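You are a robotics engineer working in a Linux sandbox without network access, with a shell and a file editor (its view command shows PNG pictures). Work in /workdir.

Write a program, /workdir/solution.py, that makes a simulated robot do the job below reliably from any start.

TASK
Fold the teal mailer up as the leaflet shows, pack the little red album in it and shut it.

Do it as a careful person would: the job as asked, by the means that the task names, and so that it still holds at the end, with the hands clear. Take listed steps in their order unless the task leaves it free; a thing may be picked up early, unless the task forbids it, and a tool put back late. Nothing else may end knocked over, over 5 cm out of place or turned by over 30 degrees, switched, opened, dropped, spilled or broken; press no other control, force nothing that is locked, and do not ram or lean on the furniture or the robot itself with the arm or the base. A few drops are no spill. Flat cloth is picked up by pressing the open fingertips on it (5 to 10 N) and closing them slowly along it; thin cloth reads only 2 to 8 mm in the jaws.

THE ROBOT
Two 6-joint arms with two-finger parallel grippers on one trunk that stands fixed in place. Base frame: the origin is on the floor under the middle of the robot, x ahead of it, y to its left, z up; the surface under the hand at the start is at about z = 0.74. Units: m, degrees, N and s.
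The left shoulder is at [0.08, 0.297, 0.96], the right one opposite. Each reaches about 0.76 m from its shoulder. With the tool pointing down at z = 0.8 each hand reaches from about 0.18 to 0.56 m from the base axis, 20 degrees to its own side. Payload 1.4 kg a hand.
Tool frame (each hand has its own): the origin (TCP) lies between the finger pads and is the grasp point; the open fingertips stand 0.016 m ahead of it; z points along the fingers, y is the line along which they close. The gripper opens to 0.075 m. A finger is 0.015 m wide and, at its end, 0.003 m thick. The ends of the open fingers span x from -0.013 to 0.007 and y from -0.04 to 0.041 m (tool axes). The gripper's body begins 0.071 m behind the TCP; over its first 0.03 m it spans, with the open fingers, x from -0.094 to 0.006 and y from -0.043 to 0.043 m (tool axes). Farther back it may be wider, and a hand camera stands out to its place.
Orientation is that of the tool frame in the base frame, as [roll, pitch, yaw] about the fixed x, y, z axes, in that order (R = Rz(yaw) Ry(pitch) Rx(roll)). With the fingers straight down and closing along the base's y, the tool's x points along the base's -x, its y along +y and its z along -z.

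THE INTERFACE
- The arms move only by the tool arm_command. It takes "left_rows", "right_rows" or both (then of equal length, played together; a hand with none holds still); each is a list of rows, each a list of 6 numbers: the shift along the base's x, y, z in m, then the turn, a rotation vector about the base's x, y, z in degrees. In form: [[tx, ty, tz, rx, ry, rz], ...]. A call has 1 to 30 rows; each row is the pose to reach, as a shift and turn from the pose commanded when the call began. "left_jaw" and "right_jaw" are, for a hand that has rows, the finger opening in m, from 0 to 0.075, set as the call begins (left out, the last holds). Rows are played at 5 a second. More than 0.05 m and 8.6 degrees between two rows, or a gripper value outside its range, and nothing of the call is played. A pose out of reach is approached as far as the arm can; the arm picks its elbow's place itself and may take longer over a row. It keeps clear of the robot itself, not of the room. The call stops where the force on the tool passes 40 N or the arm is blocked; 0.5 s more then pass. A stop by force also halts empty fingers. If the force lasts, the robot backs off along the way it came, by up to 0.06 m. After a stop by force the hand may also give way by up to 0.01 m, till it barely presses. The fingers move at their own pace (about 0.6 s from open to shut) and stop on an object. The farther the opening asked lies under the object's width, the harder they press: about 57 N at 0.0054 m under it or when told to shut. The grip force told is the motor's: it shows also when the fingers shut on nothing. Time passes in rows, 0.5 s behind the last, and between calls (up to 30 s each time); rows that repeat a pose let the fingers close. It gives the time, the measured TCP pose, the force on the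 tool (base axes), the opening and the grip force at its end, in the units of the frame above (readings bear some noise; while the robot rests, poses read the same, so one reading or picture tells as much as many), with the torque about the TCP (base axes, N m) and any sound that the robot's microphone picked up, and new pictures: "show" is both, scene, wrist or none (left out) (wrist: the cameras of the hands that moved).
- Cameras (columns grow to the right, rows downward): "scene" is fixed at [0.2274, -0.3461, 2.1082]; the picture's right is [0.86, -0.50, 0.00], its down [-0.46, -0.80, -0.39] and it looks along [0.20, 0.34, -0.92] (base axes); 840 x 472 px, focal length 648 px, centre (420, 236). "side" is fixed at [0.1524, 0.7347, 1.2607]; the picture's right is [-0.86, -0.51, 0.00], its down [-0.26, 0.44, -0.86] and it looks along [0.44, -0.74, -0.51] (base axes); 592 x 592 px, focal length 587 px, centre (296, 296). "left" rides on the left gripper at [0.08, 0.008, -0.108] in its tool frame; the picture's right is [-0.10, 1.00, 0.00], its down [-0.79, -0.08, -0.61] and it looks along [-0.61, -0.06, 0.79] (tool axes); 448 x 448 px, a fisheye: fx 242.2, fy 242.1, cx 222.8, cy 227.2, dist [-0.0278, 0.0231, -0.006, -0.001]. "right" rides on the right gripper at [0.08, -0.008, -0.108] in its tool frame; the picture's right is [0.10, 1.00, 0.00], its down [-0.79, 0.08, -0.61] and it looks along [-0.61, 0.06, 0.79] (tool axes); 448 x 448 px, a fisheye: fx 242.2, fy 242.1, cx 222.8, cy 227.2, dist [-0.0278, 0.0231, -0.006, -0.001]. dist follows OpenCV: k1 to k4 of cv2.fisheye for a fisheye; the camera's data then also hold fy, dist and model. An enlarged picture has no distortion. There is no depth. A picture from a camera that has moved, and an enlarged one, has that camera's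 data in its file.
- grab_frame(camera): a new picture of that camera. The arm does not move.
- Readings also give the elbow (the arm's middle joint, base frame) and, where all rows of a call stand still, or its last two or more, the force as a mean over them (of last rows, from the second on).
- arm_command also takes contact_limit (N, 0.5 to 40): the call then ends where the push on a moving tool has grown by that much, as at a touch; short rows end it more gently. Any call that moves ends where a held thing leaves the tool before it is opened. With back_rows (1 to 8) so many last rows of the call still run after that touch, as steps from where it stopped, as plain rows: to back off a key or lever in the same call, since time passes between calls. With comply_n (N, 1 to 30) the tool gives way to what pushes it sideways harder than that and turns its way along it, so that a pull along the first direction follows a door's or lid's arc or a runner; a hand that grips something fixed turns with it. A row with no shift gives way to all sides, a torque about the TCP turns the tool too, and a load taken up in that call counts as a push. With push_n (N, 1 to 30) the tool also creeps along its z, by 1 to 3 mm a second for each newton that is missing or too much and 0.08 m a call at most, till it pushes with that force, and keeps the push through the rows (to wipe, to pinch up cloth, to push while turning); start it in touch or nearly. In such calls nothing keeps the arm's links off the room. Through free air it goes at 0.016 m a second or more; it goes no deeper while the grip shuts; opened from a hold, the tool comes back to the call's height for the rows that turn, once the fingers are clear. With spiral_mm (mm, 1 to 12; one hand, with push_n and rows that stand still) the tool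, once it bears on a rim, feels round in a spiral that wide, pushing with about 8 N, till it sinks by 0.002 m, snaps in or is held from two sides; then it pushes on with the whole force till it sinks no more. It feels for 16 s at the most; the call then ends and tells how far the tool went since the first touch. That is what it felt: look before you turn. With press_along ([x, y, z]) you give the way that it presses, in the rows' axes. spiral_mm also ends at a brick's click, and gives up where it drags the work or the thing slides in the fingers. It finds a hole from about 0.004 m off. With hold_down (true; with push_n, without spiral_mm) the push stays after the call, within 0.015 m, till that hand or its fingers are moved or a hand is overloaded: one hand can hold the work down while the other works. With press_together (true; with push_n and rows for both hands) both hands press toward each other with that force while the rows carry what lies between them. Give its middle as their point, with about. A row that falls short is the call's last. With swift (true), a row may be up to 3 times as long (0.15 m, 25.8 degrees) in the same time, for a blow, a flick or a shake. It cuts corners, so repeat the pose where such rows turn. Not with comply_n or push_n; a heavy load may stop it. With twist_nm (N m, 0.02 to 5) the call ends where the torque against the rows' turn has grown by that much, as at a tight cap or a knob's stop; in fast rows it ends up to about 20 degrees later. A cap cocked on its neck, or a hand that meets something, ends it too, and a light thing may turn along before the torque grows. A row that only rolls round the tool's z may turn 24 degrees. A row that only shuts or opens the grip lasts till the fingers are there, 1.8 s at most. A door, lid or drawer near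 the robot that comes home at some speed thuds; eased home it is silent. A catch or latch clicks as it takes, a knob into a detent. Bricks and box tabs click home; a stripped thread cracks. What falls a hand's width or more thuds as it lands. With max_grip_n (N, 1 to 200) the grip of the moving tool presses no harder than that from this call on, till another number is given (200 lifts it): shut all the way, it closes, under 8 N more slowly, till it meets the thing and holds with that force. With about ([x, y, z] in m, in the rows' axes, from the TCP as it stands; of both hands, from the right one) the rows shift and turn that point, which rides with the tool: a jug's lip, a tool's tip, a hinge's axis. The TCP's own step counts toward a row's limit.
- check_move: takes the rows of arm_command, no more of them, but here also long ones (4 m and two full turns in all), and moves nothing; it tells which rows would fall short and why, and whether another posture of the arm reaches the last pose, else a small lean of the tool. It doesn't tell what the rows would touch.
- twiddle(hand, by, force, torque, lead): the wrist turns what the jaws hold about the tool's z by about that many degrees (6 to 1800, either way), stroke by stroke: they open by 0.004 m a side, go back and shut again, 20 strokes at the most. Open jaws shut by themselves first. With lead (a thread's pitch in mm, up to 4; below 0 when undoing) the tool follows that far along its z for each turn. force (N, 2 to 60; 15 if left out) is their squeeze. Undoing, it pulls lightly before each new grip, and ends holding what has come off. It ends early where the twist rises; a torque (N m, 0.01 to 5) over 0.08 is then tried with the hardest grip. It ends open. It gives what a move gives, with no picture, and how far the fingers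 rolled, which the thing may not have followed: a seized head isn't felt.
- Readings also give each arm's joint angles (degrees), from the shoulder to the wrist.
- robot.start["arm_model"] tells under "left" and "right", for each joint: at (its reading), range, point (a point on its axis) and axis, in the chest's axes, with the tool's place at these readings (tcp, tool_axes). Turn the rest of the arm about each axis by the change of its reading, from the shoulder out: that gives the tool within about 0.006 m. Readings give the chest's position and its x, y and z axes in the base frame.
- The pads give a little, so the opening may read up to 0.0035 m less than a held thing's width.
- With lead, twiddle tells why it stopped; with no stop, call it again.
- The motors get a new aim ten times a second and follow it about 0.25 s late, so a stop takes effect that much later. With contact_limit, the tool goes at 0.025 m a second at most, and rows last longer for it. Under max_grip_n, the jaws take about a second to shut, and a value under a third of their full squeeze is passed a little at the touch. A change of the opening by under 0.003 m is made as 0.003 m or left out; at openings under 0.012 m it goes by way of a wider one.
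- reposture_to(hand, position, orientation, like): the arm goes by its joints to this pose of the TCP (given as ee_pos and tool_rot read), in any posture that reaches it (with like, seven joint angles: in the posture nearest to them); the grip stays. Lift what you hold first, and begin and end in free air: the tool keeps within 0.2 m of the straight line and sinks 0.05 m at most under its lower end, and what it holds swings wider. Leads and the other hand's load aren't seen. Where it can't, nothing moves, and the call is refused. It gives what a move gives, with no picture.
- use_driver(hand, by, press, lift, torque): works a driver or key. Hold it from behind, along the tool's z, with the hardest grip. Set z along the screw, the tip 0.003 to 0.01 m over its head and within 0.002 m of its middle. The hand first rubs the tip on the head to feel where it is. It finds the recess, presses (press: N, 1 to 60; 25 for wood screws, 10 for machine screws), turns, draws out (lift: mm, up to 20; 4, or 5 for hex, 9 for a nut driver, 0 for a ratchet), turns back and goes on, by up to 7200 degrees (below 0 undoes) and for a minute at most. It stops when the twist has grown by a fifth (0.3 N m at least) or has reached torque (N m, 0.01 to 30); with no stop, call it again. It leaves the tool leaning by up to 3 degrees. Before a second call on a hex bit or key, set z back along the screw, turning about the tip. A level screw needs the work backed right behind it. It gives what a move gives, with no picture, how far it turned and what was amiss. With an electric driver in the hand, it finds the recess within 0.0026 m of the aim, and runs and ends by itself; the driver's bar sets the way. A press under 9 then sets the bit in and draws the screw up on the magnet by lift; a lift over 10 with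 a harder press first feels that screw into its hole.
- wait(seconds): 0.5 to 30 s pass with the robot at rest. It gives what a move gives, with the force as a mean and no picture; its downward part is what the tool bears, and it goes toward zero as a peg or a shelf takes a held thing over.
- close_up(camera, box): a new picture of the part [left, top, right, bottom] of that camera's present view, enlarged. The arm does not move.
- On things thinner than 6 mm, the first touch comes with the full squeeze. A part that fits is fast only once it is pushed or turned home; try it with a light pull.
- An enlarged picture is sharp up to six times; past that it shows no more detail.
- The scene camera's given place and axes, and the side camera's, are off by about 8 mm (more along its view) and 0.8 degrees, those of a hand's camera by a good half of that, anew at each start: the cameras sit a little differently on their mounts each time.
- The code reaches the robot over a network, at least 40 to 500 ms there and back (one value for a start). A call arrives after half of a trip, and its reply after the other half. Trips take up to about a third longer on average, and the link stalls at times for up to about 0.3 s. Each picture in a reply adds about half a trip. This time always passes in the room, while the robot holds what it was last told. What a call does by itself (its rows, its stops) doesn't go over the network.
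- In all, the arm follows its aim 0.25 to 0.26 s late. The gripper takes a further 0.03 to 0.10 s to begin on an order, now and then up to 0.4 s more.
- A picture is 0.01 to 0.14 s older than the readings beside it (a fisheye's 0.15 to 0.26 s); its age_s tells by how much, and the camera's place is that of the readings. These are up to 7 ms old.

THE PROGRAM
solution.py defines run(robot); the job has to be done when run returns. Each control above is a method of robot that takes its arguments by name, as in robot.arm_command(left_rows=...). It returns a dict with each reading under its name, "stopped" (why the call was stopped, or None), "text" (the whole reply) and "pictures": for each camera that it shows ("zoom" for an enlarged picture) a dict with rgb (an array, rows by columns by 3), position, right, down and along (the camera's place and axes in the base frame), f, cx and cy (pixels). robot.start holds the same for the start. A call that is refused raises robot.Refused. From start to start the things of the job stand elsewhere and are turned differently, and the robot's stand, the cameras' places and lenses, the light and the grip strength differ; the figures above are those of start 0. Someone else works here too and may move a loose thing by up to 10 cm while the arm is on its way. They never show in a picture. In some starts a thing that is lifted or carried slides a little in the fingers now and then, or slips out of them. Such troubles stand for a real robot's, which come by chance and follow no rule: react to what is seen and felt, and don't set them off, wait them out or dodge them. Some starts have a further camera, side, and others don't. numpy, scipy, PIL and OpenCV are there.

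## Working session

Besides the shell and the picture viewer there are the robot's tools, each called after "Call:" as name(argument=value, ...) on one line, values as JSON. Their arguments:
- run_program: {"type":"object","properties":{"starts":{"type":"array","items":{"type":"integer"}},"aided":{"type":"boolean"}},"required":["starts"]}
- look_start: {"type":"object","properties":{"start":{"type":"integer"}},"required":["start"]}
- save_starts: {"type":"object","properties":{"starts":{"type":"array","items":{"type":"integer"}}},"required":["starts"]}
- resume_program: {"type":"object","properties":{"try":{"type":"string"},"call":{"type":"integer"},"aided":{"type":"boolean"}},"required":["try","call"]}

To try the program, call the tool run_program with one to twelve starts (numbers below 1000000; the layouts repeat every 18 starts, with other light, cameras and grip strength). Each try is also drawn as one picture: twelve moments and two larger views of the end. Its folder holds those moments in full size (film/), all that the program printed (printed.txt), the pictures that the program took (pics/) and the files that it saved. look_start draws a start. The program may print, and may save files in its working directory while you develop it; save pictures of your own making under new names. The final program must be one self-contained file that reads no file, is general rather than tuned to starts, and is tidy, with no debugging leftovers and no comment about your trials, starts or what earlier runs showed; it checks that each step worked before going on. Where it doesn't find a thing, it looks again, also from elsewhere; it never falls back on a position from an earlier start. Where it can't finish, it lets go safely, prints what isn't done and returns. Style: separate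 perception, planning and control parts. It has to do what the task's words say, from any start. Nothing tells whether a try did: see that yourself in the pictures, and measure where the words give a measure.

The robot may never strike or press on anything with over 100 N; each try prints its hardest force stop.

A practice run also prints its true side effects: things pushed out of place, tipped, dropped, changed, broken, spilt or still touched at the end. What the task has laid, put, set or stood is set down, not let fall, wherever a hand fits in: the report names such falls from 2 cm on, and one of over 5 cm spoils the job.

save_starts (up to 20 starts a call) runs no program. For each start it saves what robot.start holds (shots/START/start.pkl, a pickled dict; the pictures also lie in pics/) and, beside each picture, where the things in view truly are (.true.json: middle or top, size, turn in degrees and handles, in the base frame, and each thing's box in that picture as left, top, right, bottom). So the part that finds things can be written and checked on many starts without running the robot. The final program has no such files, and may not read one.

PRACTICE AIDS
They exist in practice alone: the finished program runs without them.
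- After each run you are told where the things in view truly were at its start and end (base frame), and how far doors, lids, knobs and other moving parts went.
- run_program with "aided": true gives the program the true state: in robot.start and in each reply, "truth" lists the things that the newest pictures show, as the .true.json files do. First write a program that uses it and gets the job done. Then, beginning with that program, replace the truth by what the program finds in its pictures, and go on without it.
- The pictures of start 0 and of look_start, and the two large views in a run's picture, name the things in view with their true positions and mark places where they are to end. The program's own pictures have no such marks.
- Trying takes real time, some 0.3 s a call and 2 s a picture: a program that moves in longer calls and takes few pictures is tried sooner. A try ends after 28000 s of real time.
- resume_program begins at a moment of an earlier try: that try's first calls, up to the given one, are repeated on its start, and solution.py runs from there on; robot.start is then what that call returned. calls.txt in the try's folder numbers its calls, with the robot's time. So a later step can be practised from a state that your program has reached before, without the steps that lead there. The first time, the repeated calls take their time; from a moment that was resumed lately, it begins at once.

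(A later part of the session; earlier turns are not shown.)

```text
truly, at the end (base frame, m): teal mailer middle [0.428, 0.022, 0.741], turned -47.0 degrees; little red album middle [0.435, 0.017, 0.754], turned 43.0 degrees; teal mailer inside top [0.431, 0.025, 0.743], turned -47.0 degrees; teal mailer left wall top middle [0.367, 0.088, 0.794], turned to 92.2 degrees (shut 90.0, open 0.0); teal mailer left back ear middle [0.391, 0.11, 0.766], turned to 89.5 degrees (shut 90.0, open 0.0); teal mailer left outer wall middle [0.365, 0.091, 0.768], turned to 89.5 degrees (shut 90.0, open 0.0); teal mailer left inner wall middle [0.37, 0.086, 0.768], turned to 87.1 degrees (shut 90.0, open 0.0); teal mailer left lid wing middle [0.372, 0.083, 0.773], turned to 88.8 degrees (shut 90.0, open 0.0); teal mailer left front ear middle [0.343, 0.066, 0.767], turned to 89.5 degrees (shut 90.0, open 0.0); teal mailer right front ear middle [0.465, -0.067, 0.767], turned to 89.5 degrees (shut 90.0, open 0.0); teal mailer back wall middle [0.471, 0.062, 0.768], turned to 91.2 degrees (shut 90.0, open 0.0); teal mailer front wall middle [0.385, -0.018, 0.768], turned to 89.3 degrees (shut 90.0, open 0.0); teal mailer lid middle [0.429, 0.022, 0.792], turned to 91.1 degrees (shut 90.0, open 0.0); teal mailer tuck flap middle [0.387, -0.016, 0.767], turned to 88.4 degrees (shut 90.0, open 0.0); teal mailer right wall top middle [0.489, -0.044, 0.794], turned to 92.2 degrees (shut 90.0, open 0.0); teal mailer right outer wall middle [0.492, -0.047, 0.768], turned to 89.5 degrees (shut 90.0, open 0.0)
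truly, parts that move: teal mailer left wall top turns from 90 (shut) to 0 (open) degrees: 0 at the start, 0 to 96.1 on the way, 92.2 at the end; teal mailer left outer wall turns from 90 (shut) to 0 (open) degrees: -0 at the start, -0 to 90.5 on the way, 89.5 at the end; teal mailer left inner wall turns from 90 (shut) to 0 (open) degrees: 0 at the start, -1.6 to 111.2 on the way, 87.1 at the end; teal mailer left front ear turns from 90 (shut) to 0 (open) degrees: -0 at the start, -11.5 to 145.8 on the way, 89.5 at the end; teal mailer left back ear turns from 90 (shut) to 0 (open) degrees: 0 at the start, -10.1 to 153.1 on the way, 89.5 at the end; teal mailer right front ear turns from 90 (shut) to 0 (open) degrees: -0 at the start, -11.5 to 138.2 on the way, 89.5 at the end; teal mailer front wall turns from 90 (shut) to 0 (open) degrees: 0 at the start, 0 to 140.1 on the way, 89.3 at the end; teal mailer back wall turns from 90 (shut) to 0 (open) degrees: -0 at the start, -0 to 92.3 on the way, 91.2 at the end

start 444: the program ran to its end; ended at 961 s after 629 calls; force stops 0; side effects: none; picture: runs/172_start444/film.png
truly, at the start (base frame, m): teal mailer middle [0.403, -0.002, 0.741], turned -78.0 degrees; little red album middle [0.63, -0.173, 0.751], turned -137.0 degrees; teal mailer inside top [0.407, -0.001, 0.743], turned -78.0 degrees; teal mailer left front ear middle [0.298, 0.094, 0.741], turned to -0.0 degrees (shut 90.0, open 0.0); teal mailer right front ear middle [0.344, -0.133, 0.741], turned to -0.0 degrees (shut 90.0, open 0.0); teal mailer left outer wall middle [0.379, 0.115, 0.741], turned to -0.0 degrees (shut 90.0, open 0.0); teal mailer left wall top middle [0.373, 0.145, 0.741], turned to 0.0 degrees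 (shut 90.0, open 0.0); teal mailer left inner wall middle [0.367, 0.173, 0.741], turned to 0.0 degrees (shut 90.0, open 0.0); teal mailer front wall middle [0.32, -0.019, 0.741], turned to 0.0 degrees (shut 90.0, open 0.0); teal mailer right outer wall middle [0.428, -0.12, 0.741], turned to -0.0 degrees (shut 90.0, open 0.0); teal mailer right wall top middle [0.434, -0.149, 0.741], turned to 0.0 degrees (shut 90.0, open 0.0); teal mailer right inner wall middle [0.439, -0.178, 0.741], turned to 0.0 degrees (shut 90.0, open 0.0); teal mailer left back ear middle [0.463, 0.128, 0.741], turned to 0.0 degrees (shut 90.0, open 0.0); teal mailer back wall middle [0.487, 0.015, 0.741], turned to -0.0 degrees (shut 90.0, open 0.0); teal mailer right back ear middle [0.509, -0.099, 0.741], turned to 0.0 degrees (shut 90.0, open 0.0); teal mailer left lid wing middle [0.55, 0.131, 0.741], turned to 0.0 degrees (shut 90.0, open 0.0)
truly, at the end (base frame, m): teal mailer middle [0.431, 0.029, 0.741], turned -47.0 degrees; little red album middle [0.436, 0.026, 0.754], turned 43.0 degrees; teal mailer inside top [0.434, 0.032, 0.743], turned -47.0 degrees; teal mailer left wall top middle [0.369, 0.095, 0.795], turned to 86.0 degrees (shut 90.0, open 0.0); teal mailer left back ear middle [0.393, 0.117, 0.766], turned to 89.5 degrees (shut 90.0, open 0.0); teal mailer left outer wall middle [0.367, 0.097, 0.768], turned to 89.5 degrees (shut 90.0, open 0.0); teal mailer left inner wall middle [0.372, 0.092, 0.769], turned to 93.2 degrees (shut 90.0, open 0.0); teal mailer left lid wing middle [0.374, 0.089, 0.773], turned to 88.8 degrees (shut 90.0, open 0.0); teal mailer left front ear middle [0.345, 0.072, 0.767], turned to 89.5 degrees (shut 90.0, open 0.0); teal mailer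 back wall middle [0.474, 0.069, 0.768], turned to 90.9 degrees (shut 90.0, open 0.0); teal mailer lid middle [0.431, 0.03, 0.792], turned to 91.5 degrees (shut 90.0, open 0.0); teal mailer right front ear middle [0.469, -0.059, 0.767], turned to 89.5 degrees (shut 90.0, open 0.0); teal mailer front wall middle [0.388, -0.011, 0.768], turned to 89.6 degrees (shut 90.0, open 0.0); teal mailer tuck flap middle [0.39, -0.009, 0.767], turned to 88.0 degrees (shut 90.0, open 0.0)
truly, parts that move: teal mailer left front ear turns from 90 (shut) to 0 (open) degrees: -0 at the start, -11.7 to 142.9 on the way, 89.5 at the end; teal mailer right front ear turns from 90 (shut) to 0 (open) degrees: -0 at the start, -11.7 to 133.5 on the way, 89.5 at the end; teal mailer left outer wall turns from 90 (shut) to 0 (open) degrees: -0 at the start, -0.1 to 90.5 on the way, 89.5 at the end; teal mailer left wall top turns from 90 (shut) to 0 (open) degrees: 0 at the start, 0 to 97.8 on the way, 86 at the end; teal mailer left inner wall turns from 90 (shut) to 0 (open) degrees: 0 at the start, -2.2 to 110.3 on the way, 93.2 at the end; teal mailer front wall turns from 90 (shut) to 0 (open) degrees: 0 at the start, 0 to 140.2 on the way, 89.6 at the end; teal mailer right outer wall turns from 90 (shut) to 0 (open) degrees: -0 at the start, -0.9 to 90.5 on the way, 89.5 at the end; teal mailer right wall top turns from 90 (shut) to 0 (open) degrees: 0 at the start, 0 to 99.6 on the way, 92.1 at the end

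start 445: the program ran to its end; ended at 961 s after 617 calls; force stops 0; side effects: none; picture: runs/172_start445/film.png
truly, at the start (base frame, m): teal mailer middle [0.361, 0.214, 0.741], turned -78.0 degrees; little red album middle [0.497, -0.177, 0.751], turned -78.0 degrees; teal mailer inside top [0.365, 0.215, 0.743], turned -78.0 degrees; teal mailer left outer wall middle [0.336, 0.331, 0.741], turned to -0.0 degrees (shut 90.0, open 0.0); teal mailer left wall top middle [0.329, 0.36, 0.741], turned to 0.0 degrees (shut 90.0, open 0.0); teal mailer left front ear middle [0.254, 0.309, 0.741], turned to -0.0 degrees (shut 90.0, open 0.0); teal mailer left inner wall middle [0.323, 0.389, 0.741], turned to 0.0 degrees (shut 90.0, open 0.0); teal mailer left back ear middle [0.419, 0.345, 0.741], turned to 0.0 degrees (shut 90.0, open 0.0); teal mailer front wall middle [0.278, 0.196, 0.741], turned to 0.0 degrees (shut 90.0, open 0.0); teal mailer back wall middle [0.445, 0.232, 0.741], turned to -0.0 degrees (shut 90.0, open 0.0); teal mailer left lid wing middle [0.507, 0.349, 0.741], turned to 0.0 degrees (shut 90.0, open 0.0); teal mailer lid middle [0.527, 0.249, 0.741], turned to -0.0 degrees (shut 90.0, open 0.0); teal mailer right outer wall middle [0.386, 0.096, 0.741], turned to -0.0 degrees (shut 90.0, open 0.0); teal mailer right front ear middle [0.303, 0.083, 0.741], turned to -0.0 degrees (shut 90.0, open 0.0); teal mailer right back ear middle [0.468, 0.118, 0.741], turned to 0.0 degrees (shut 90.0, open 0.0); teal mailer right wall top middle [0.393, 0.067, 0.741], turned to 0.0 degrees (shut 90.0, open 0.0)
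truly, at the end (base frame, m): teal mailer middle [0.429, 0.03, 0.741], turned -48.0 degrees; little red album middle [0.435, 0.023, 0.754], turned 41.0 degrees; teal mailer inside top [0.432, 0.033, 0.743], turned -48.0 degrees; teal mailer left wall top middle [0.369, 0.097, 0.795], turned to 86.5 degrees (shut 90.0, open 0.0); teal mailer left back ear middle [0.393, 0.119, 0.766], turned to 89.5 degrees (shut 90.0, open 0.0); teal mailer left outer wall middle [0.367, 0.099, 0.768], turned to 89.5 degrees (shut 90.0, open 0.0); teal mailer left inner wall middle [0.371, 0.094, 0.769], turned to 92.7 degrees (shut 90.0, open 0.0); teal mailer left lid wing middle [0.374, 0.091, 0.773], turned to 88.8 degrees (shut 90.0, open 0.0); teal mailer left front ear middle [0.344, 0.075, 0.767], turned to 89.5 degrees (shut 90.0, open 0.0); teal mailer back wall middle [0.473, 0.069, 0.768], turned to 90.9 degrees (shut 90.0, open 0.0); teal mailer lid middle [0.43, 0.03, 0.792], turned to 91.5 degrees (shut 90.0, open 0.0); teal mailer right front ear middle [0.465, -0.059, 0.767], turned to 89.5 degrees (shut 90.0, open 0.0); teal mailer front wall middle [0.385, -0.01, 0.768], turned to 89.6 degrees (shut 90.0, open 0.0); teal mailer tuck flap middle [0.388, -0.008, 0.767], turned to 88.0 degrees (shut 90.0, open 0.0); teal mailer right wall top middle [0.49, -0.037, 0.794], turned to 92.9 degrees (shut 90.0, open 0.0)
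truly, parts that move: teal mailer left outer wall turns from 90 (shut) to 0 (open) degrees: -0 at the start, -0 to 90.5 on the way, 89.5 at the end; teal mailer left wall top turns from 90 (shut) to 0 (open) degrees: 0 at the start, 0 to 93.2 on the way, 86.5 at the end; teal mailer left front ear turns from 90 (shut) to 0 (open) degrees: -0 at the start, -10.5 to 142.9 on the way, 89.5 at the end; teal mailer left inner wall turns from 90 (shut) to 0 (open) degrees: 0 at the start, -1.2 to 111 on the way, 92.7 at the end; teal mailer left back ear turns from 90 (shut) to 0 (open) degrees: 0 at the start, -10.1 to 153.4 on the way, 89.5 at the end; teal mailer front wall turns from 90 (shut) to 0 (open) degrees: 0 at the start, 0 to 139.7 on the way, 89.6 at the end; teal mailer back wall turns from 90 (shut) to 0 (open) degrees: -0 at the start, -0 to 92.3 on the way, 90.9 at the end; teal mailer left lid wing turns from 90 (shut) to 0 (open) degrees: 0 at the start, -3 to 96.6 on the way, 88.8 at the end

start 446: the program ran to its end; ended at 999 s after 651 calls; force stops 1, the hardest at 40 N; side effects: none; picture: runs/172_start446/film.png
truly, at the start (base frame, m): teal mailer middle [0.43, 0.047, 0.741], turned -79.0 degrees; little red album middle [0.632, -0.148, 0.751], turned -163.0 degrees; teal mailer inside top [0.434, 0.048, 0.743], turned -79.0 degrees; teal mailer left front ear middle [0.326, 0.145, 0.741], turned to -0.0 degrees (shut 90.0, open 0.0); teal mailer front wall middle [0.347, 0.031, 0.741], turned to 0.0 degrees (shut 90.0, open 0.0); teal mailer left outer wall middle [0.408, 0.165, 0.741], turned to -0.0 degrees (shut 90.0, open 0.0); teal mailer left wall top middle [0.402, 0.194, 0.741], turned to 0.0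 degrees (shut 90.0, open 0.0); teal mailer left inner wall middle [0.397, 0.223, 0.741], turned to 0.0 degrees (shut 90.0, open 0.0); teal mailer right front ear middle [0.369, -0.083, 0.741], turned to -0.0 degrees (shut 90.0, open 0.0); teal mailer left back ear middle [0.491, 0.177, 0.741], turned to 0.0 degrees (shut 90.0, open 0.0); teal mailer right wall top middle [0.458, -0.1, 0.741], turned to 0.0 degrees (shut 90.0, open 0.0); teal mailer right inner wall middle [0.464, -0.129, 0.741], turned to 0.0 degrees (shut 90.0, open 0.0); teal mailer right outer wall middle [0.453, -0.071, 0.741], turned to -0.0 degrees (shut 90.0, open 0.0); teal mailer back wall middle [0.515, 0.063, 0.741], turned to -0.0 degrees (shut 90.0, open 0.0); teal mailer left lid wing middle [0.579, 0.178, 0.741], turned to 0.0 degrees (shut 90.0, open 0.0); teal mailer right back ear middle [0.535, -0.051, 0.741], turned to 0.0 degrees (shut 90.0, open 0.0)
truly, at the end (base frame, m): teal mailer middle [0.413, 0.019, 0.741], turned -48.0 degrees; little red album middle [0.415, 0.011, 0.754], turned -137.0 degrees; teal mailer inside top [0.416, 0.022, 0.743], turned -48.0 degrees; teal mailer left wall top middle [0.352, 0.086, 0.794], turned to 91.5 degrees (shut 90.0, open 0.0); teal mailer left back ear middle [0.376, 0.108, 0.766], turned to 89.5 degrees (shut 90.0, open 0.0); teal mailer left outer wall middle [0.35, 0.088, 0.768], turned to 89.5 degrees (shut 90.0, open 0.0); teal mailer left inner wall middle [0.354, 0.083, 0.768], turned to 87.8 degrees (shut 90.0, open 0.0); teal mailer left lid wing middle [0.357, 0.08, 0.773], turned to 88.8 degrees (shut 90.0, open 0.0); teal mailer right front ear middle [0.449, -0.07, 0.767], turned to 89.5 degrees (shut 90.0, open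 0.0); teal mailer front wall middle [0.369, -0.021, 0.768], turned to 89.6 degrees (shut 90.0, open 0.0); teal mailer tuck flap middle [0.371, -0.019, 0.767], turned to 88.0 degrees (shut 90.0, open 0.0); teal mailer back wall middle [0.456, 0.059, 0.768], turned to 90.9 degrees (shut 90.0, open 0.0); teal mailer right wall top middle [0.473, -0.048, 0.794], turned to 92.9 degrees (shut 90.0, open 0.0); teal mailer lid middle [0.413, 0.02, 0.792], turned to 91.4 degrees (shut 90.0, open 0.0); teal mailer right outer wall middle [0.476, -0.05, 0.768], turned to 89.5 degrees (shut 90.0, open 0.0); teal mailer right lid wing middle [0.468, -0.042, 0.773], turned to 88.8 degrees (shut 90.0, open 0.0)
truly, parts that move: teal mailer left front ear turns from 90 (shut) to 0 (open) degrees: -0 at the start, -10.7 to 147.2 on the way, 89.5 at the end; teal mailer front wall turns from 90 (shut) to 0 (open) degrees: 0 at the start, 0 to 139.7 on the way, 89.6 at the end; teal mailer left outer wall turns from 90 (shut) to 0 (open) degrees: -0 at the start, -0.1 to 90.5 on the way, 89.5 at the end; teal mailer left wall top turns from 90 (shut) to 0 (open) degrees: 0 at the start, 0 to 95.4 on the way, 91.5 at the end; teal mailer left inner wall turns from 90 (shut) to 0 (open) degrees: 0 at the start, -2 to 111.4 on the way, 87.8 at the end; teal mailer right front ear turns from 90 (shut) to 0 (open) degrees: -0 at the start, -10.7 to 132.2 on the way, 89.5 at the end; teal mailer left back ear turns from 90 (shut) to 0 (open) degrees: 0 at the start, -10.5 to 154 on the way, 89.5 at the end; teal mailer right wall top turns from 90 (shut) to 0 (open) degrees: 0 at the start, 0 to 99.4 on the way, 92.9 at the end
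Trying again, because stopped in row 4 (left hand): the force on the tool passed its limit at 40 N (the readings are from after the stop); the commanded pose is now the measured one

start 447: the program ran to its end; ended at 1038 s after 621 calls; force stops 0; side effects: none; picture: runs/172_start447/film.png
truly, at the start (base frame, m): teal mailer middle [0.268, 0.124, 0.741], turned -29.0 degrees; little red album middle [0.551, -0.06, 0.751], turned 160.0 degrees; teal mailer inside top [0.27, 0.128, 0.743], turned -29.0 degrees; teal mailer lid middle [0.349, 0.273, 0.741], turned to -0.0 degrees (shut 90.0, open 0.0); teal mailer back wall middle [0.309, 0.2, 0.741], turned to -0.0 degrees (shut 90.0, open 0.0); teal mailer left lid wing middle [0.261, 0.323, 0.741], turned to 0.0 degrees (shut 90.0, open 0.0); teal mailer left back ear middle [0.207, 0.254, 0.741], turned to 0.0 degrees (shut 90.0, open 0.0); teal mailer tuck flap middle [0.388, 0.343, 0.741], turned to -0.0 degrees (shut 90.0, open 0.0); teal mailer right lid wing middle [0.439, 0.226, 0.741], turned to 0.0 degrees (shut 90.0, open 0.0); teal mailer left outer wall middle [0.163, 0.182, 0.741], turned to -0.0 degrees (shut 90.0, open 0.0); teal mailer right back ear middle [0.41, 0.143, 0.741], turned to 0.0 degrees (shut 90.0, open 0.0); teal mailer left wall top middle [0.137, 0.196, 0.741], turned to 0.0 degrees (shut 90.0, open 0.0); teal mailer left inner wall middle [0.111, 0.21, 0.741], turned to 0.0 degrees (shut 90.0, open 0.0); teal mailer right outer wall middle [0.373, 0.067, 0.741], turned to -0.0 degrees (shut 90.0, open 0.0); teal mailer front wall middle [0.227, 0.05, 0.741], turned to 0.0 degrees (shut 90.0, open 0.0); teal mailer left front ear middle [0.126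, 0.106, 0.741], turned to -0.0 degrees (shut 90.0, open 0.0)
truly, at the end (base frame, m): teal mailer middle [0.425, 0.017, 0.741], turned -50.0 degrees; little red album middle [0.43, 0.01, 0.754], turned -140.0 degrees; teal mailer inside top [0.428, 0.02, 0.743], turned -50.0 degrees; teal mailer left wall top middle [0.367, 0.086, 0.795], turned to 85.9 degrees (shut 90.0, open 0.0); teal mailer left back ear middle [0.392, 0.107, 0.766], turned to 89.5 degrees (shut 90.0, open 0.0); teal mailer left outer wall middle [0.365, 0.089, 0.768], turned to 89.5 degrees (shut 90.0, open 0.0); teal mailer left inner wall middle [0.369, 0.083, 0.769], turned to 93.4 degrees (shut 90.0, open 0.0); teal mailer left lid wing middle [0.372, 0.08, 0.773], turned to 88.8 degrees (shut 90.0, open 0.0); mailer leaflet middle [0.61, 0.527, 0.873], turned -46.0 degrees; teal mailer right front ear middle [0.457, -0.073, 0.767], turned to 89.5 degrees (shut 90.0, open 0.0); teal mailer front wall middle [0.379, -0.021, 0.768], turned to 89.6 degrees (shut 90.0, open 0.0); teal mailer back wall middle [0.47, 0.055, 0.768], turned to 90.9 degrees (shut 90.0, open 0.0); teal mailer tuck flap middle [0.382, -0.019, 0.767], turned to 88.0 degrees (shut 90.0, open 0.0); teal mailer lid middle [0.425, 0.018, 0.792], turned to 91.4 degrees (shut 90.0, open 0.0); teal mailer right wall top middle [0.483, -0.052, 0.794], turned to 92.7 degrees (shut 90.0, open 0.0); teal mailer right outer wall middle [0.485, -0.054, 0.768], turned to 89.5 degrees (shut 90.0, open 0.0)
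truly, parts that move: teal mailer lid turns from 90 (shut) to 0 (open) degrees: -0 at the start, -0.8 to 91.5 on the way, 91.4 at the end; teal mailer back wall turns from 90 (shut) to 0 (open) degrees: -0 at the start, -0 to 92.3 on the way, 90.9 at the end; teal mailer left lid wing turns from 90 (shut) to 0 (open) degrees: 0 at the start, -3.2 to 95.4 on the way, 88.8 at the end; teal mailer left back ear turns from 90 (shut) to 0 (open) degrees: 0 at the start, -9.6 to 150.4 on the way, 89.5 at the end; teal mailer tuck flap turns from 90 (shut) to 0 (open) degrees: -0 at the start, -18.6 to 127.1 on the way, 88 at the end; teal mailer right lid wing turns from 90 (shut) to 0 (open) degrees: 0 at the start, 0 to 95.5 on the way, 88.8 at the end; teal mailer left outer wall turns from 90 (shut) to 0 (open) degrees: -0 at the start, -0.1 to 90.5 on the way, 89.5 at the end; teal mailer right back ear turns from 90 (shut) to 0 (open) degrees: 0 at the start, -1 to 131.9 on the way, 89.5 at the end

start 448: the program ran to its end; ended at 878 s after 611 calls; force stops 0; side effects: none; picture: runs/172_start448/film.png
truly, at the start (base frame, m): teal mailer middle [0.414, 0.163, 0.741], turned -96.0 degrees; little red album middle [0.651, -0.02, 0.751], turned 111.0 degrees; teal mailer inside top [0.418, 0.163, 0.743], turned -96.0 degrees; teal mailer front wall middle [0.329, 0.173, 0.741], turned to 0.0 degrees (shut 90.0, open 0.0); teal mailer right front ear middle [0.317, 0.058, 0.741], turned to -0.0 degrees (shut 90.0, open 0.0); teal mailer left front ear middle [0.343, 0.288, 0.741], turned to -0.0 degrees (shut 90.0, open 0.0); teal mailer right outer wall middle [0.401, 0.044, 0.741], turned to -0.0 degrees (shut 90.0, open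 0.0); teal mailer left outer wall middle [0.427, 0.283, 0.741], turned to -0.0 degrees (shut 90.0, open 0.0); teal mailer right wall top middle [0.397, 0.015, 0.741], turned to 0.0 degrees (shut 90.0, open 0.0); teal mailer left wall top middle [0.431, 0.312, 0.741], turned to 0.0 degrees (shut 90.0, open 0.0); teal mailer back wall middle [0.499, 0.154, 0.741], turned to -0.0 degrees (shut 90.0, open 0.0); teal mailer right inner wall middle [0.394, -0.015, 0.741], turned to 0.0 degrees (shut 90.0, open 0.0); teal mailer left inner wall middle [0.434, 0.342, 0.741], turned to 0.0 degrees (shut 90.0, open 0.0); teal mailer right back ear middle [0.485, 0.039, 0.741], turned to 0.0 degrees (shut 90.0, open 0.0); teal mailer left back ear middle [0.511, 0.269, 0.741], turned to 0.0 degrees (shut 90.0, open 0.0); teal mailer lid middle [0.582, 0.144, 0.741], turned to -0.0 degrees (shut 90.0, open 0.0)
truly, at the end (base frame, m): teal mailer middle [0.426, 0.02, 0.741], turned -49.0 degrees; little red album middle [0.424, 0.016, 0.754], turned -139.0 degrees; teal mailer inside top [0.429, 0.022, 0.743], turned -49.0 degrees; teal mailer left wall top middle [0.367, 0.088, 0.795], turned to 87.1 degrees (shut 90.0, open 0.0); teal mailer left back ear middle [0.392, 0.109, 0.766], turned to 89.5 degrees (shut 90.0, open 0.0); teal mailer left outer wall middle [0.365, 0.091, 0.768], turned to 89.5 degrees (shut 90.0, open 0.0); teal mailer left inner wall middle [0.37, 0.085, 0.769], turned to 92.1 degrees (shut 90.0, open 0.0); teal mailer left lid wing middle [0.372, 0.082, 0.773], turned to 88.8 degrees (shut 90.0, open 0.0); teal mailer left front ear middle [0.342, 0.066, 0.767], turned to 89.5 degrees (shut 90.0, open 0.0); teal mailer right front ear middle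 [0.459, -0.07, 0.767], turned to 89.5 degrees (shut 90.0, open 0.0); teal mailer back wall middle [0.47, 0.058, 0.768], turned to 91.1 degrees (shut 90.0, open 0.0); teal mailer lid middle [0.426, 0.02, 0.792], turned to 91.3 degrees (shut 90.0, open 0.0); teal mailer front wall middle [0.381, -0.019, 0.768], turned to 89.4 degrees (shut 90.0, open 0.0); teal mailer tuck flap middle [0.383, -0.017, 0.767], turned to 88.2 degrees (shut 90.0, open 0.0); teal mailer right wall top middle [0.485, -0.049, 0.794], turned to 92.3 degrees (shut 90.0, open 0.0); teal mailer right outer wall middle [0.487, -0.051, 0.768], turned to 89.5 degrees (shut 90.0, open 0.0)
truly, parts that move: teal mailer front wall turns from 90 (shut) to 0 (open) degrees: 0 at the start, 0 to 140.9 on the way, 89.4 at the end; teal mailer right front ear turns from 90 (shut) to 0 (open) degrees: -0 at the start, -13.2 to 135.8 on the way, 89.5 at the end; teal mailer left front ear turns from 90 (shut) to 0 (open) degrees: -0 at the start, -13.2 to 138 on the way, 89.5 at the end; teal mailer right outer wall turns from 90 (shut) to 0 (open) degrees: -0 at the start, -1 to 90.5 on the way, 89.5 at the end; teal mailer left outer wall turns from 90 (shut) to 0 (open) degrees: -0 at the start, -0 to 90.5 on the way, 89.5 at the end; teal mailer right wall top turns from 90 (shut) to 0 (open) degrees: 0 at the start, 0 to 99.6 on the way, 92.3 at the end; teal mailer left wall top turns from 90 (shut) to 0 (open) degrees: 0 at the start, 0 to 90.1 on the way, 87.1 at the end; teal mailer back wall turns from 90 (shut) to 0 (open) degrees: -0 at the start, -0 to 92.3 on the way, 91.1 at the end

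start 449: the program ran to its end; ended at 971 s after 627 calls; force stops 0; side effects: none; picture: runs/172_start449/film.png
truly, at the start (base frame, m): teal mailer middle [0.338, 0.124, 0.741], turned -61.0 degrees; little red album middle [0.368, -0.133, 0.751], turned 30.0 degrees; teal mailer inside top [0.342, 0.126, 0.743], turned -61.0 degrees; teal mailer right front ear middle [0.32, -0.018, 0.741], turned to -0.0 degrees (shut 90.0, open 0.0); teal mailer right inner wall middle [0.424, -0.033, 0.741], turned to 0.0 degrees (shut 90.0, open 0.0); teal mailer right wall top middle [0.41, -0.007, 0.741], turned to 0.0 degrees (shut 90.0, open 0.0); teal mailer right outer wall middle [0.396, 0.019, 0.741], turned to -0.0 degrees (shut 90.0, open 0.0); teal mailer left outer wall middle [0.281, 0.23, 0.741], turned to -0.0 degrees (shut 90.0, open 0.0); teal mailer left front ear middle [0.209, 0.185, 0.741], turned to -0.0 degrees (shut 90.0, open 0.0); teal mailer left wall top middle [0.266, 0.256, 0.741], turned to 0.0 degrees (shut 90.0, open 0.0); teal mailer front wall middle [0.264, 0.083, 0.741], turned to 0.0 degrees (shut 90.0, open 0.0); teal mailer left inner wall middle [0.252, 0.281, 0.741], turned to 0.0 degrees (shut 90.0, open 0.0); teal mailer left back ear middle [0.357, 0.266, 0.741], turned to 0.0 degrees (shut 90.0, open 0.0); teal mailer back wall middle [0.414, 0.165, 0.741], turned to -0.0 degrees (shut 90.0, open 0.0); teal mailer right back ear middle [0.468, 0.063, 0.741], turned to 0.0 degrees (shut 90.0, open 0.0); teal mailer left lid wing middle [0.44, 0.295, 0.741], turned to 0.0 degrees (shut 90.0, open 0.0)
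truly, at the end (base frame, m): teal mailer middle [0.431, 0.026, 0.741], turned -49.0 degrees; little red album middle [0.435, 0.022, 0.754], turned 42.0 degrees; teal mailer inside top [0.434, 0.029, 0.743], turned -49.0 degrees; teal mailer left wall top middle [0.372, 0.094, 0.795], turned to 88.5 degrees (shut 90.0, open 0.0); teal mailer left back ear middle [0.396, 0.115, 0.766], turned to 89.5 degrees (shut 90.0, open 0.0); teal mailer left outer wall middle [0.369, 0.097, 0.768], turned to 89.5 degrees (shut 90.0, open 0.0); teal mailer left inner wall middle [0.374, 0.091, 0.769], turned to 90.7 degrees (shut 90.0, open 0.0); teal mailer left lid wing middle [0.377, 0.088, 0.773], turned to 88.8 degrees (shut 90.0, open 0.0); teal mailer left front ear middle [0.347, 0.072, 0.767], turned to 89.5 degrees (shut 90.0, open 0.0); teal mailer back wall middle [0.475, 0.064, 0.768], turned to 90.8 degrees (shut 90.0, open 0.0); teal mailer right front ear middle [0.465, -0.064, 0.767], turned to 89.5 degrees (shut 90.0, open 0.0); teal mailer lid middle [0.431, 0.026, 0.792], turned to 91.5 degrees (shut 90.0, open 0.0); teal mailer front wall middle [0.386, -0.013, 0.768], turned to 89.6 degrees (shut 90.0, open 0.0); teal mailer tuck flap middle [0.389, -0.011, 0.767], turned to 88.0 degrees (shut 90.0, open 0.0); teal mailer right wall top middle [0.49, -0.042, 0.794], turned to 92.5 degrees (shut 90.0, open 0.0)
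truly, parts that move: teal mailer right front ear turns from 90 (shut) to 0 (open) degrees: -0 at the start, -10.1 to 132.8 on the way, 89.5 at the end; teal mailer right inner wall turns from 90 (shut) to 0 (open) degrees: 0 at the start, 0 to 111.2 on the way, 86.7 at the end; teal mailer right wall top turns from 90 (shut) to 0 (open) degrees: 0 at the start, 0 to 99.6 on the way, 92.5 at the end; teal mailer right outer wall turns from 90 (shut) to 0 (open) degrees: -0 at the start, -1.1 to 90.5 on the way, 89.5 at the end; teal mailer left outer wall turns from 90 (shut) to 0 (open) degrees: -0 at the start, -0 to 90.5 on the way, 89.5 at the end; teal mailer left front ear turns from 90 (shut) to 0 (open) degrees: -0 at the start, -10.1 to 144.2 on the way, 89.5 at the end; teal mailer left wall top turns from 90 (shut) to 0 (open) degrees: 0 at the start, 0 to 98.9 on the way, 88.5 at the end; teal mailer front wall turns from 90 (shut) to 0 (open) degrees: 0 at the start, 0 to 139.5 on the way, 89.6 at the end
```

```bash
cd /workdir && cmp solution.py /tmp/solution_172.py && echo same; for d in runs/172_start*; do echo "== $d"; cat $d/printed.txt | head -12; done; ls runs/172_start446
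```

```text
same
== runs/172_start438
== runs/172_start439
== runs/172_start440
== runs/172_start441
== runs/172_start442
== runs/172_start443
== runs/172_start444
== runs/172_start445
== runs/172_start446
Trying again, because stopped in row 4 (left hand): the force on the tool passed its limit at 40 N (the readings are from after the stop); the commanded pose is now the measured one
== runs/172_start447
== runs/172_start448
== runs/172_start449
calls.txt
film
film.png
pics
printed.txt
solution.py
```

View /workdir/runs/172_start446/film.png

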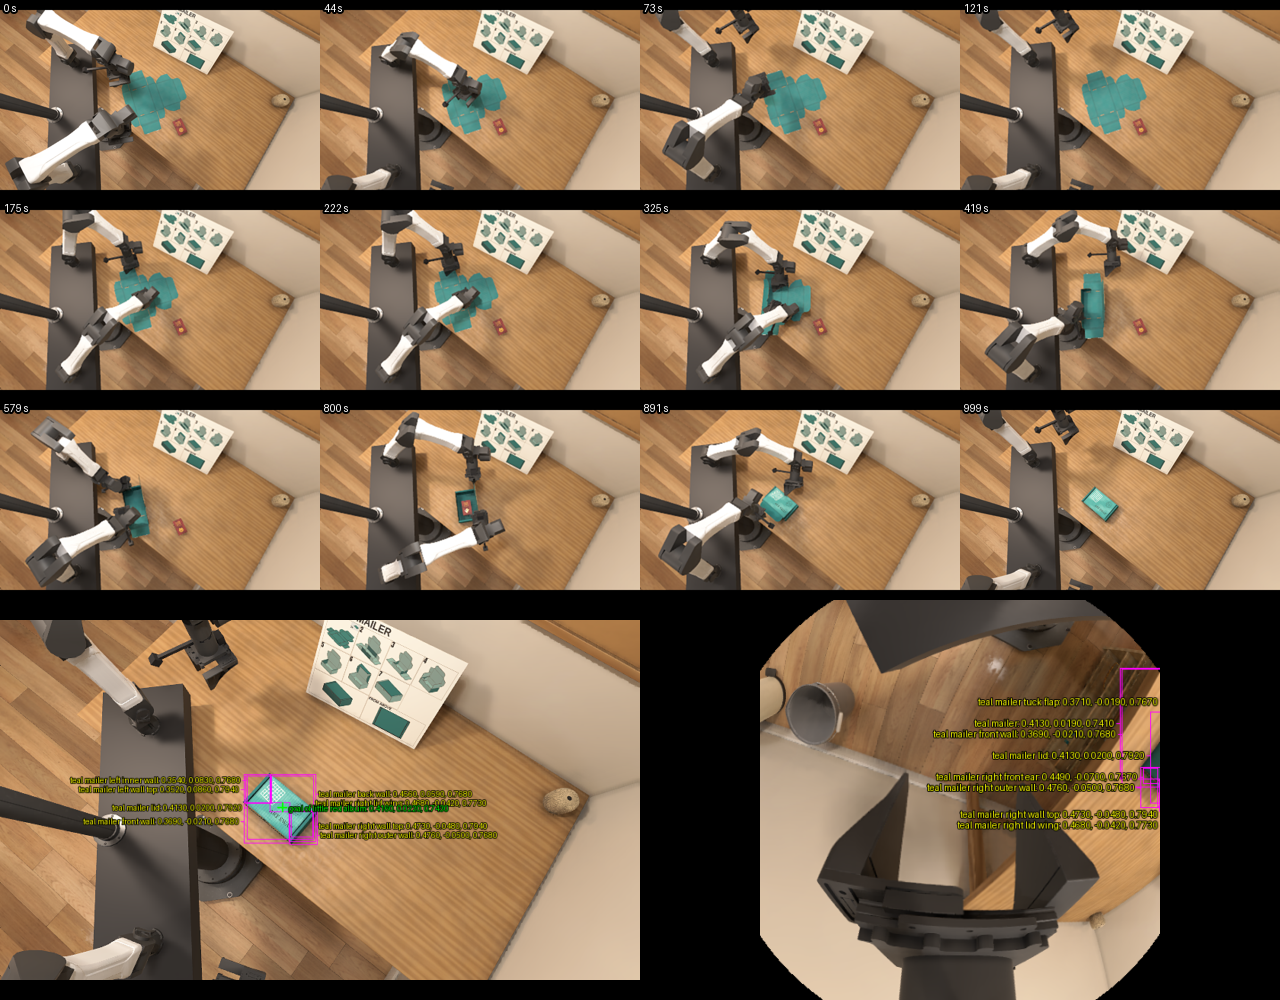

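```bash
cd /workdir && ls runs/172_start446/film | head -20; grep -n -i "stop" runs/172_start446/calls.txt | head; wc -l runs/172_start446/calls.txt; sed -n 1,3p runs/172_start446/calls.txt | cut -c1-300
python - <<'E'
import glob,cv2,numpy as np
tiles=[]
for d in sorted(glob.glob('runs/172_start*')):
    fs=sorted(glob.glob(d+'/pics/*scene*.png')+glob.glob(d+'/pics/*zoom*.png'))
    im=cv2.imread(fs[-1])
    h,w=im.shape[:2]; s=320/max(h,w); im=cv2.resize(im,None,fx=s,fy=s,interpolation=cv2.INTER_AREA)
    t=np.zeros((320,320,3),'u1'); t[:im.shape[0],:im.shape[1]]=im
    cv2.putText(t,d[-3:],(4,18),0,0.6,(255,255,255),2); tiles.append(t)
cv2.imwrite('/tmp/ends172.png',np.vstack([np.hstack(tiles[i:i+4]) for i in (0,4,8)]))
E
```

```text
00_0s.png
01_44s.png
02_73s.png
03_121s.png
04_175s.png
05_222s.png
06_325s.png
07_419s.png
08_579s.png
09_800s.png
10_891s.png
11_999s.png
651 runs/172_start446/calls.txt
1 3.5 s arm_command
2 7.0 s arm_command
3 7.1 s close_up
```

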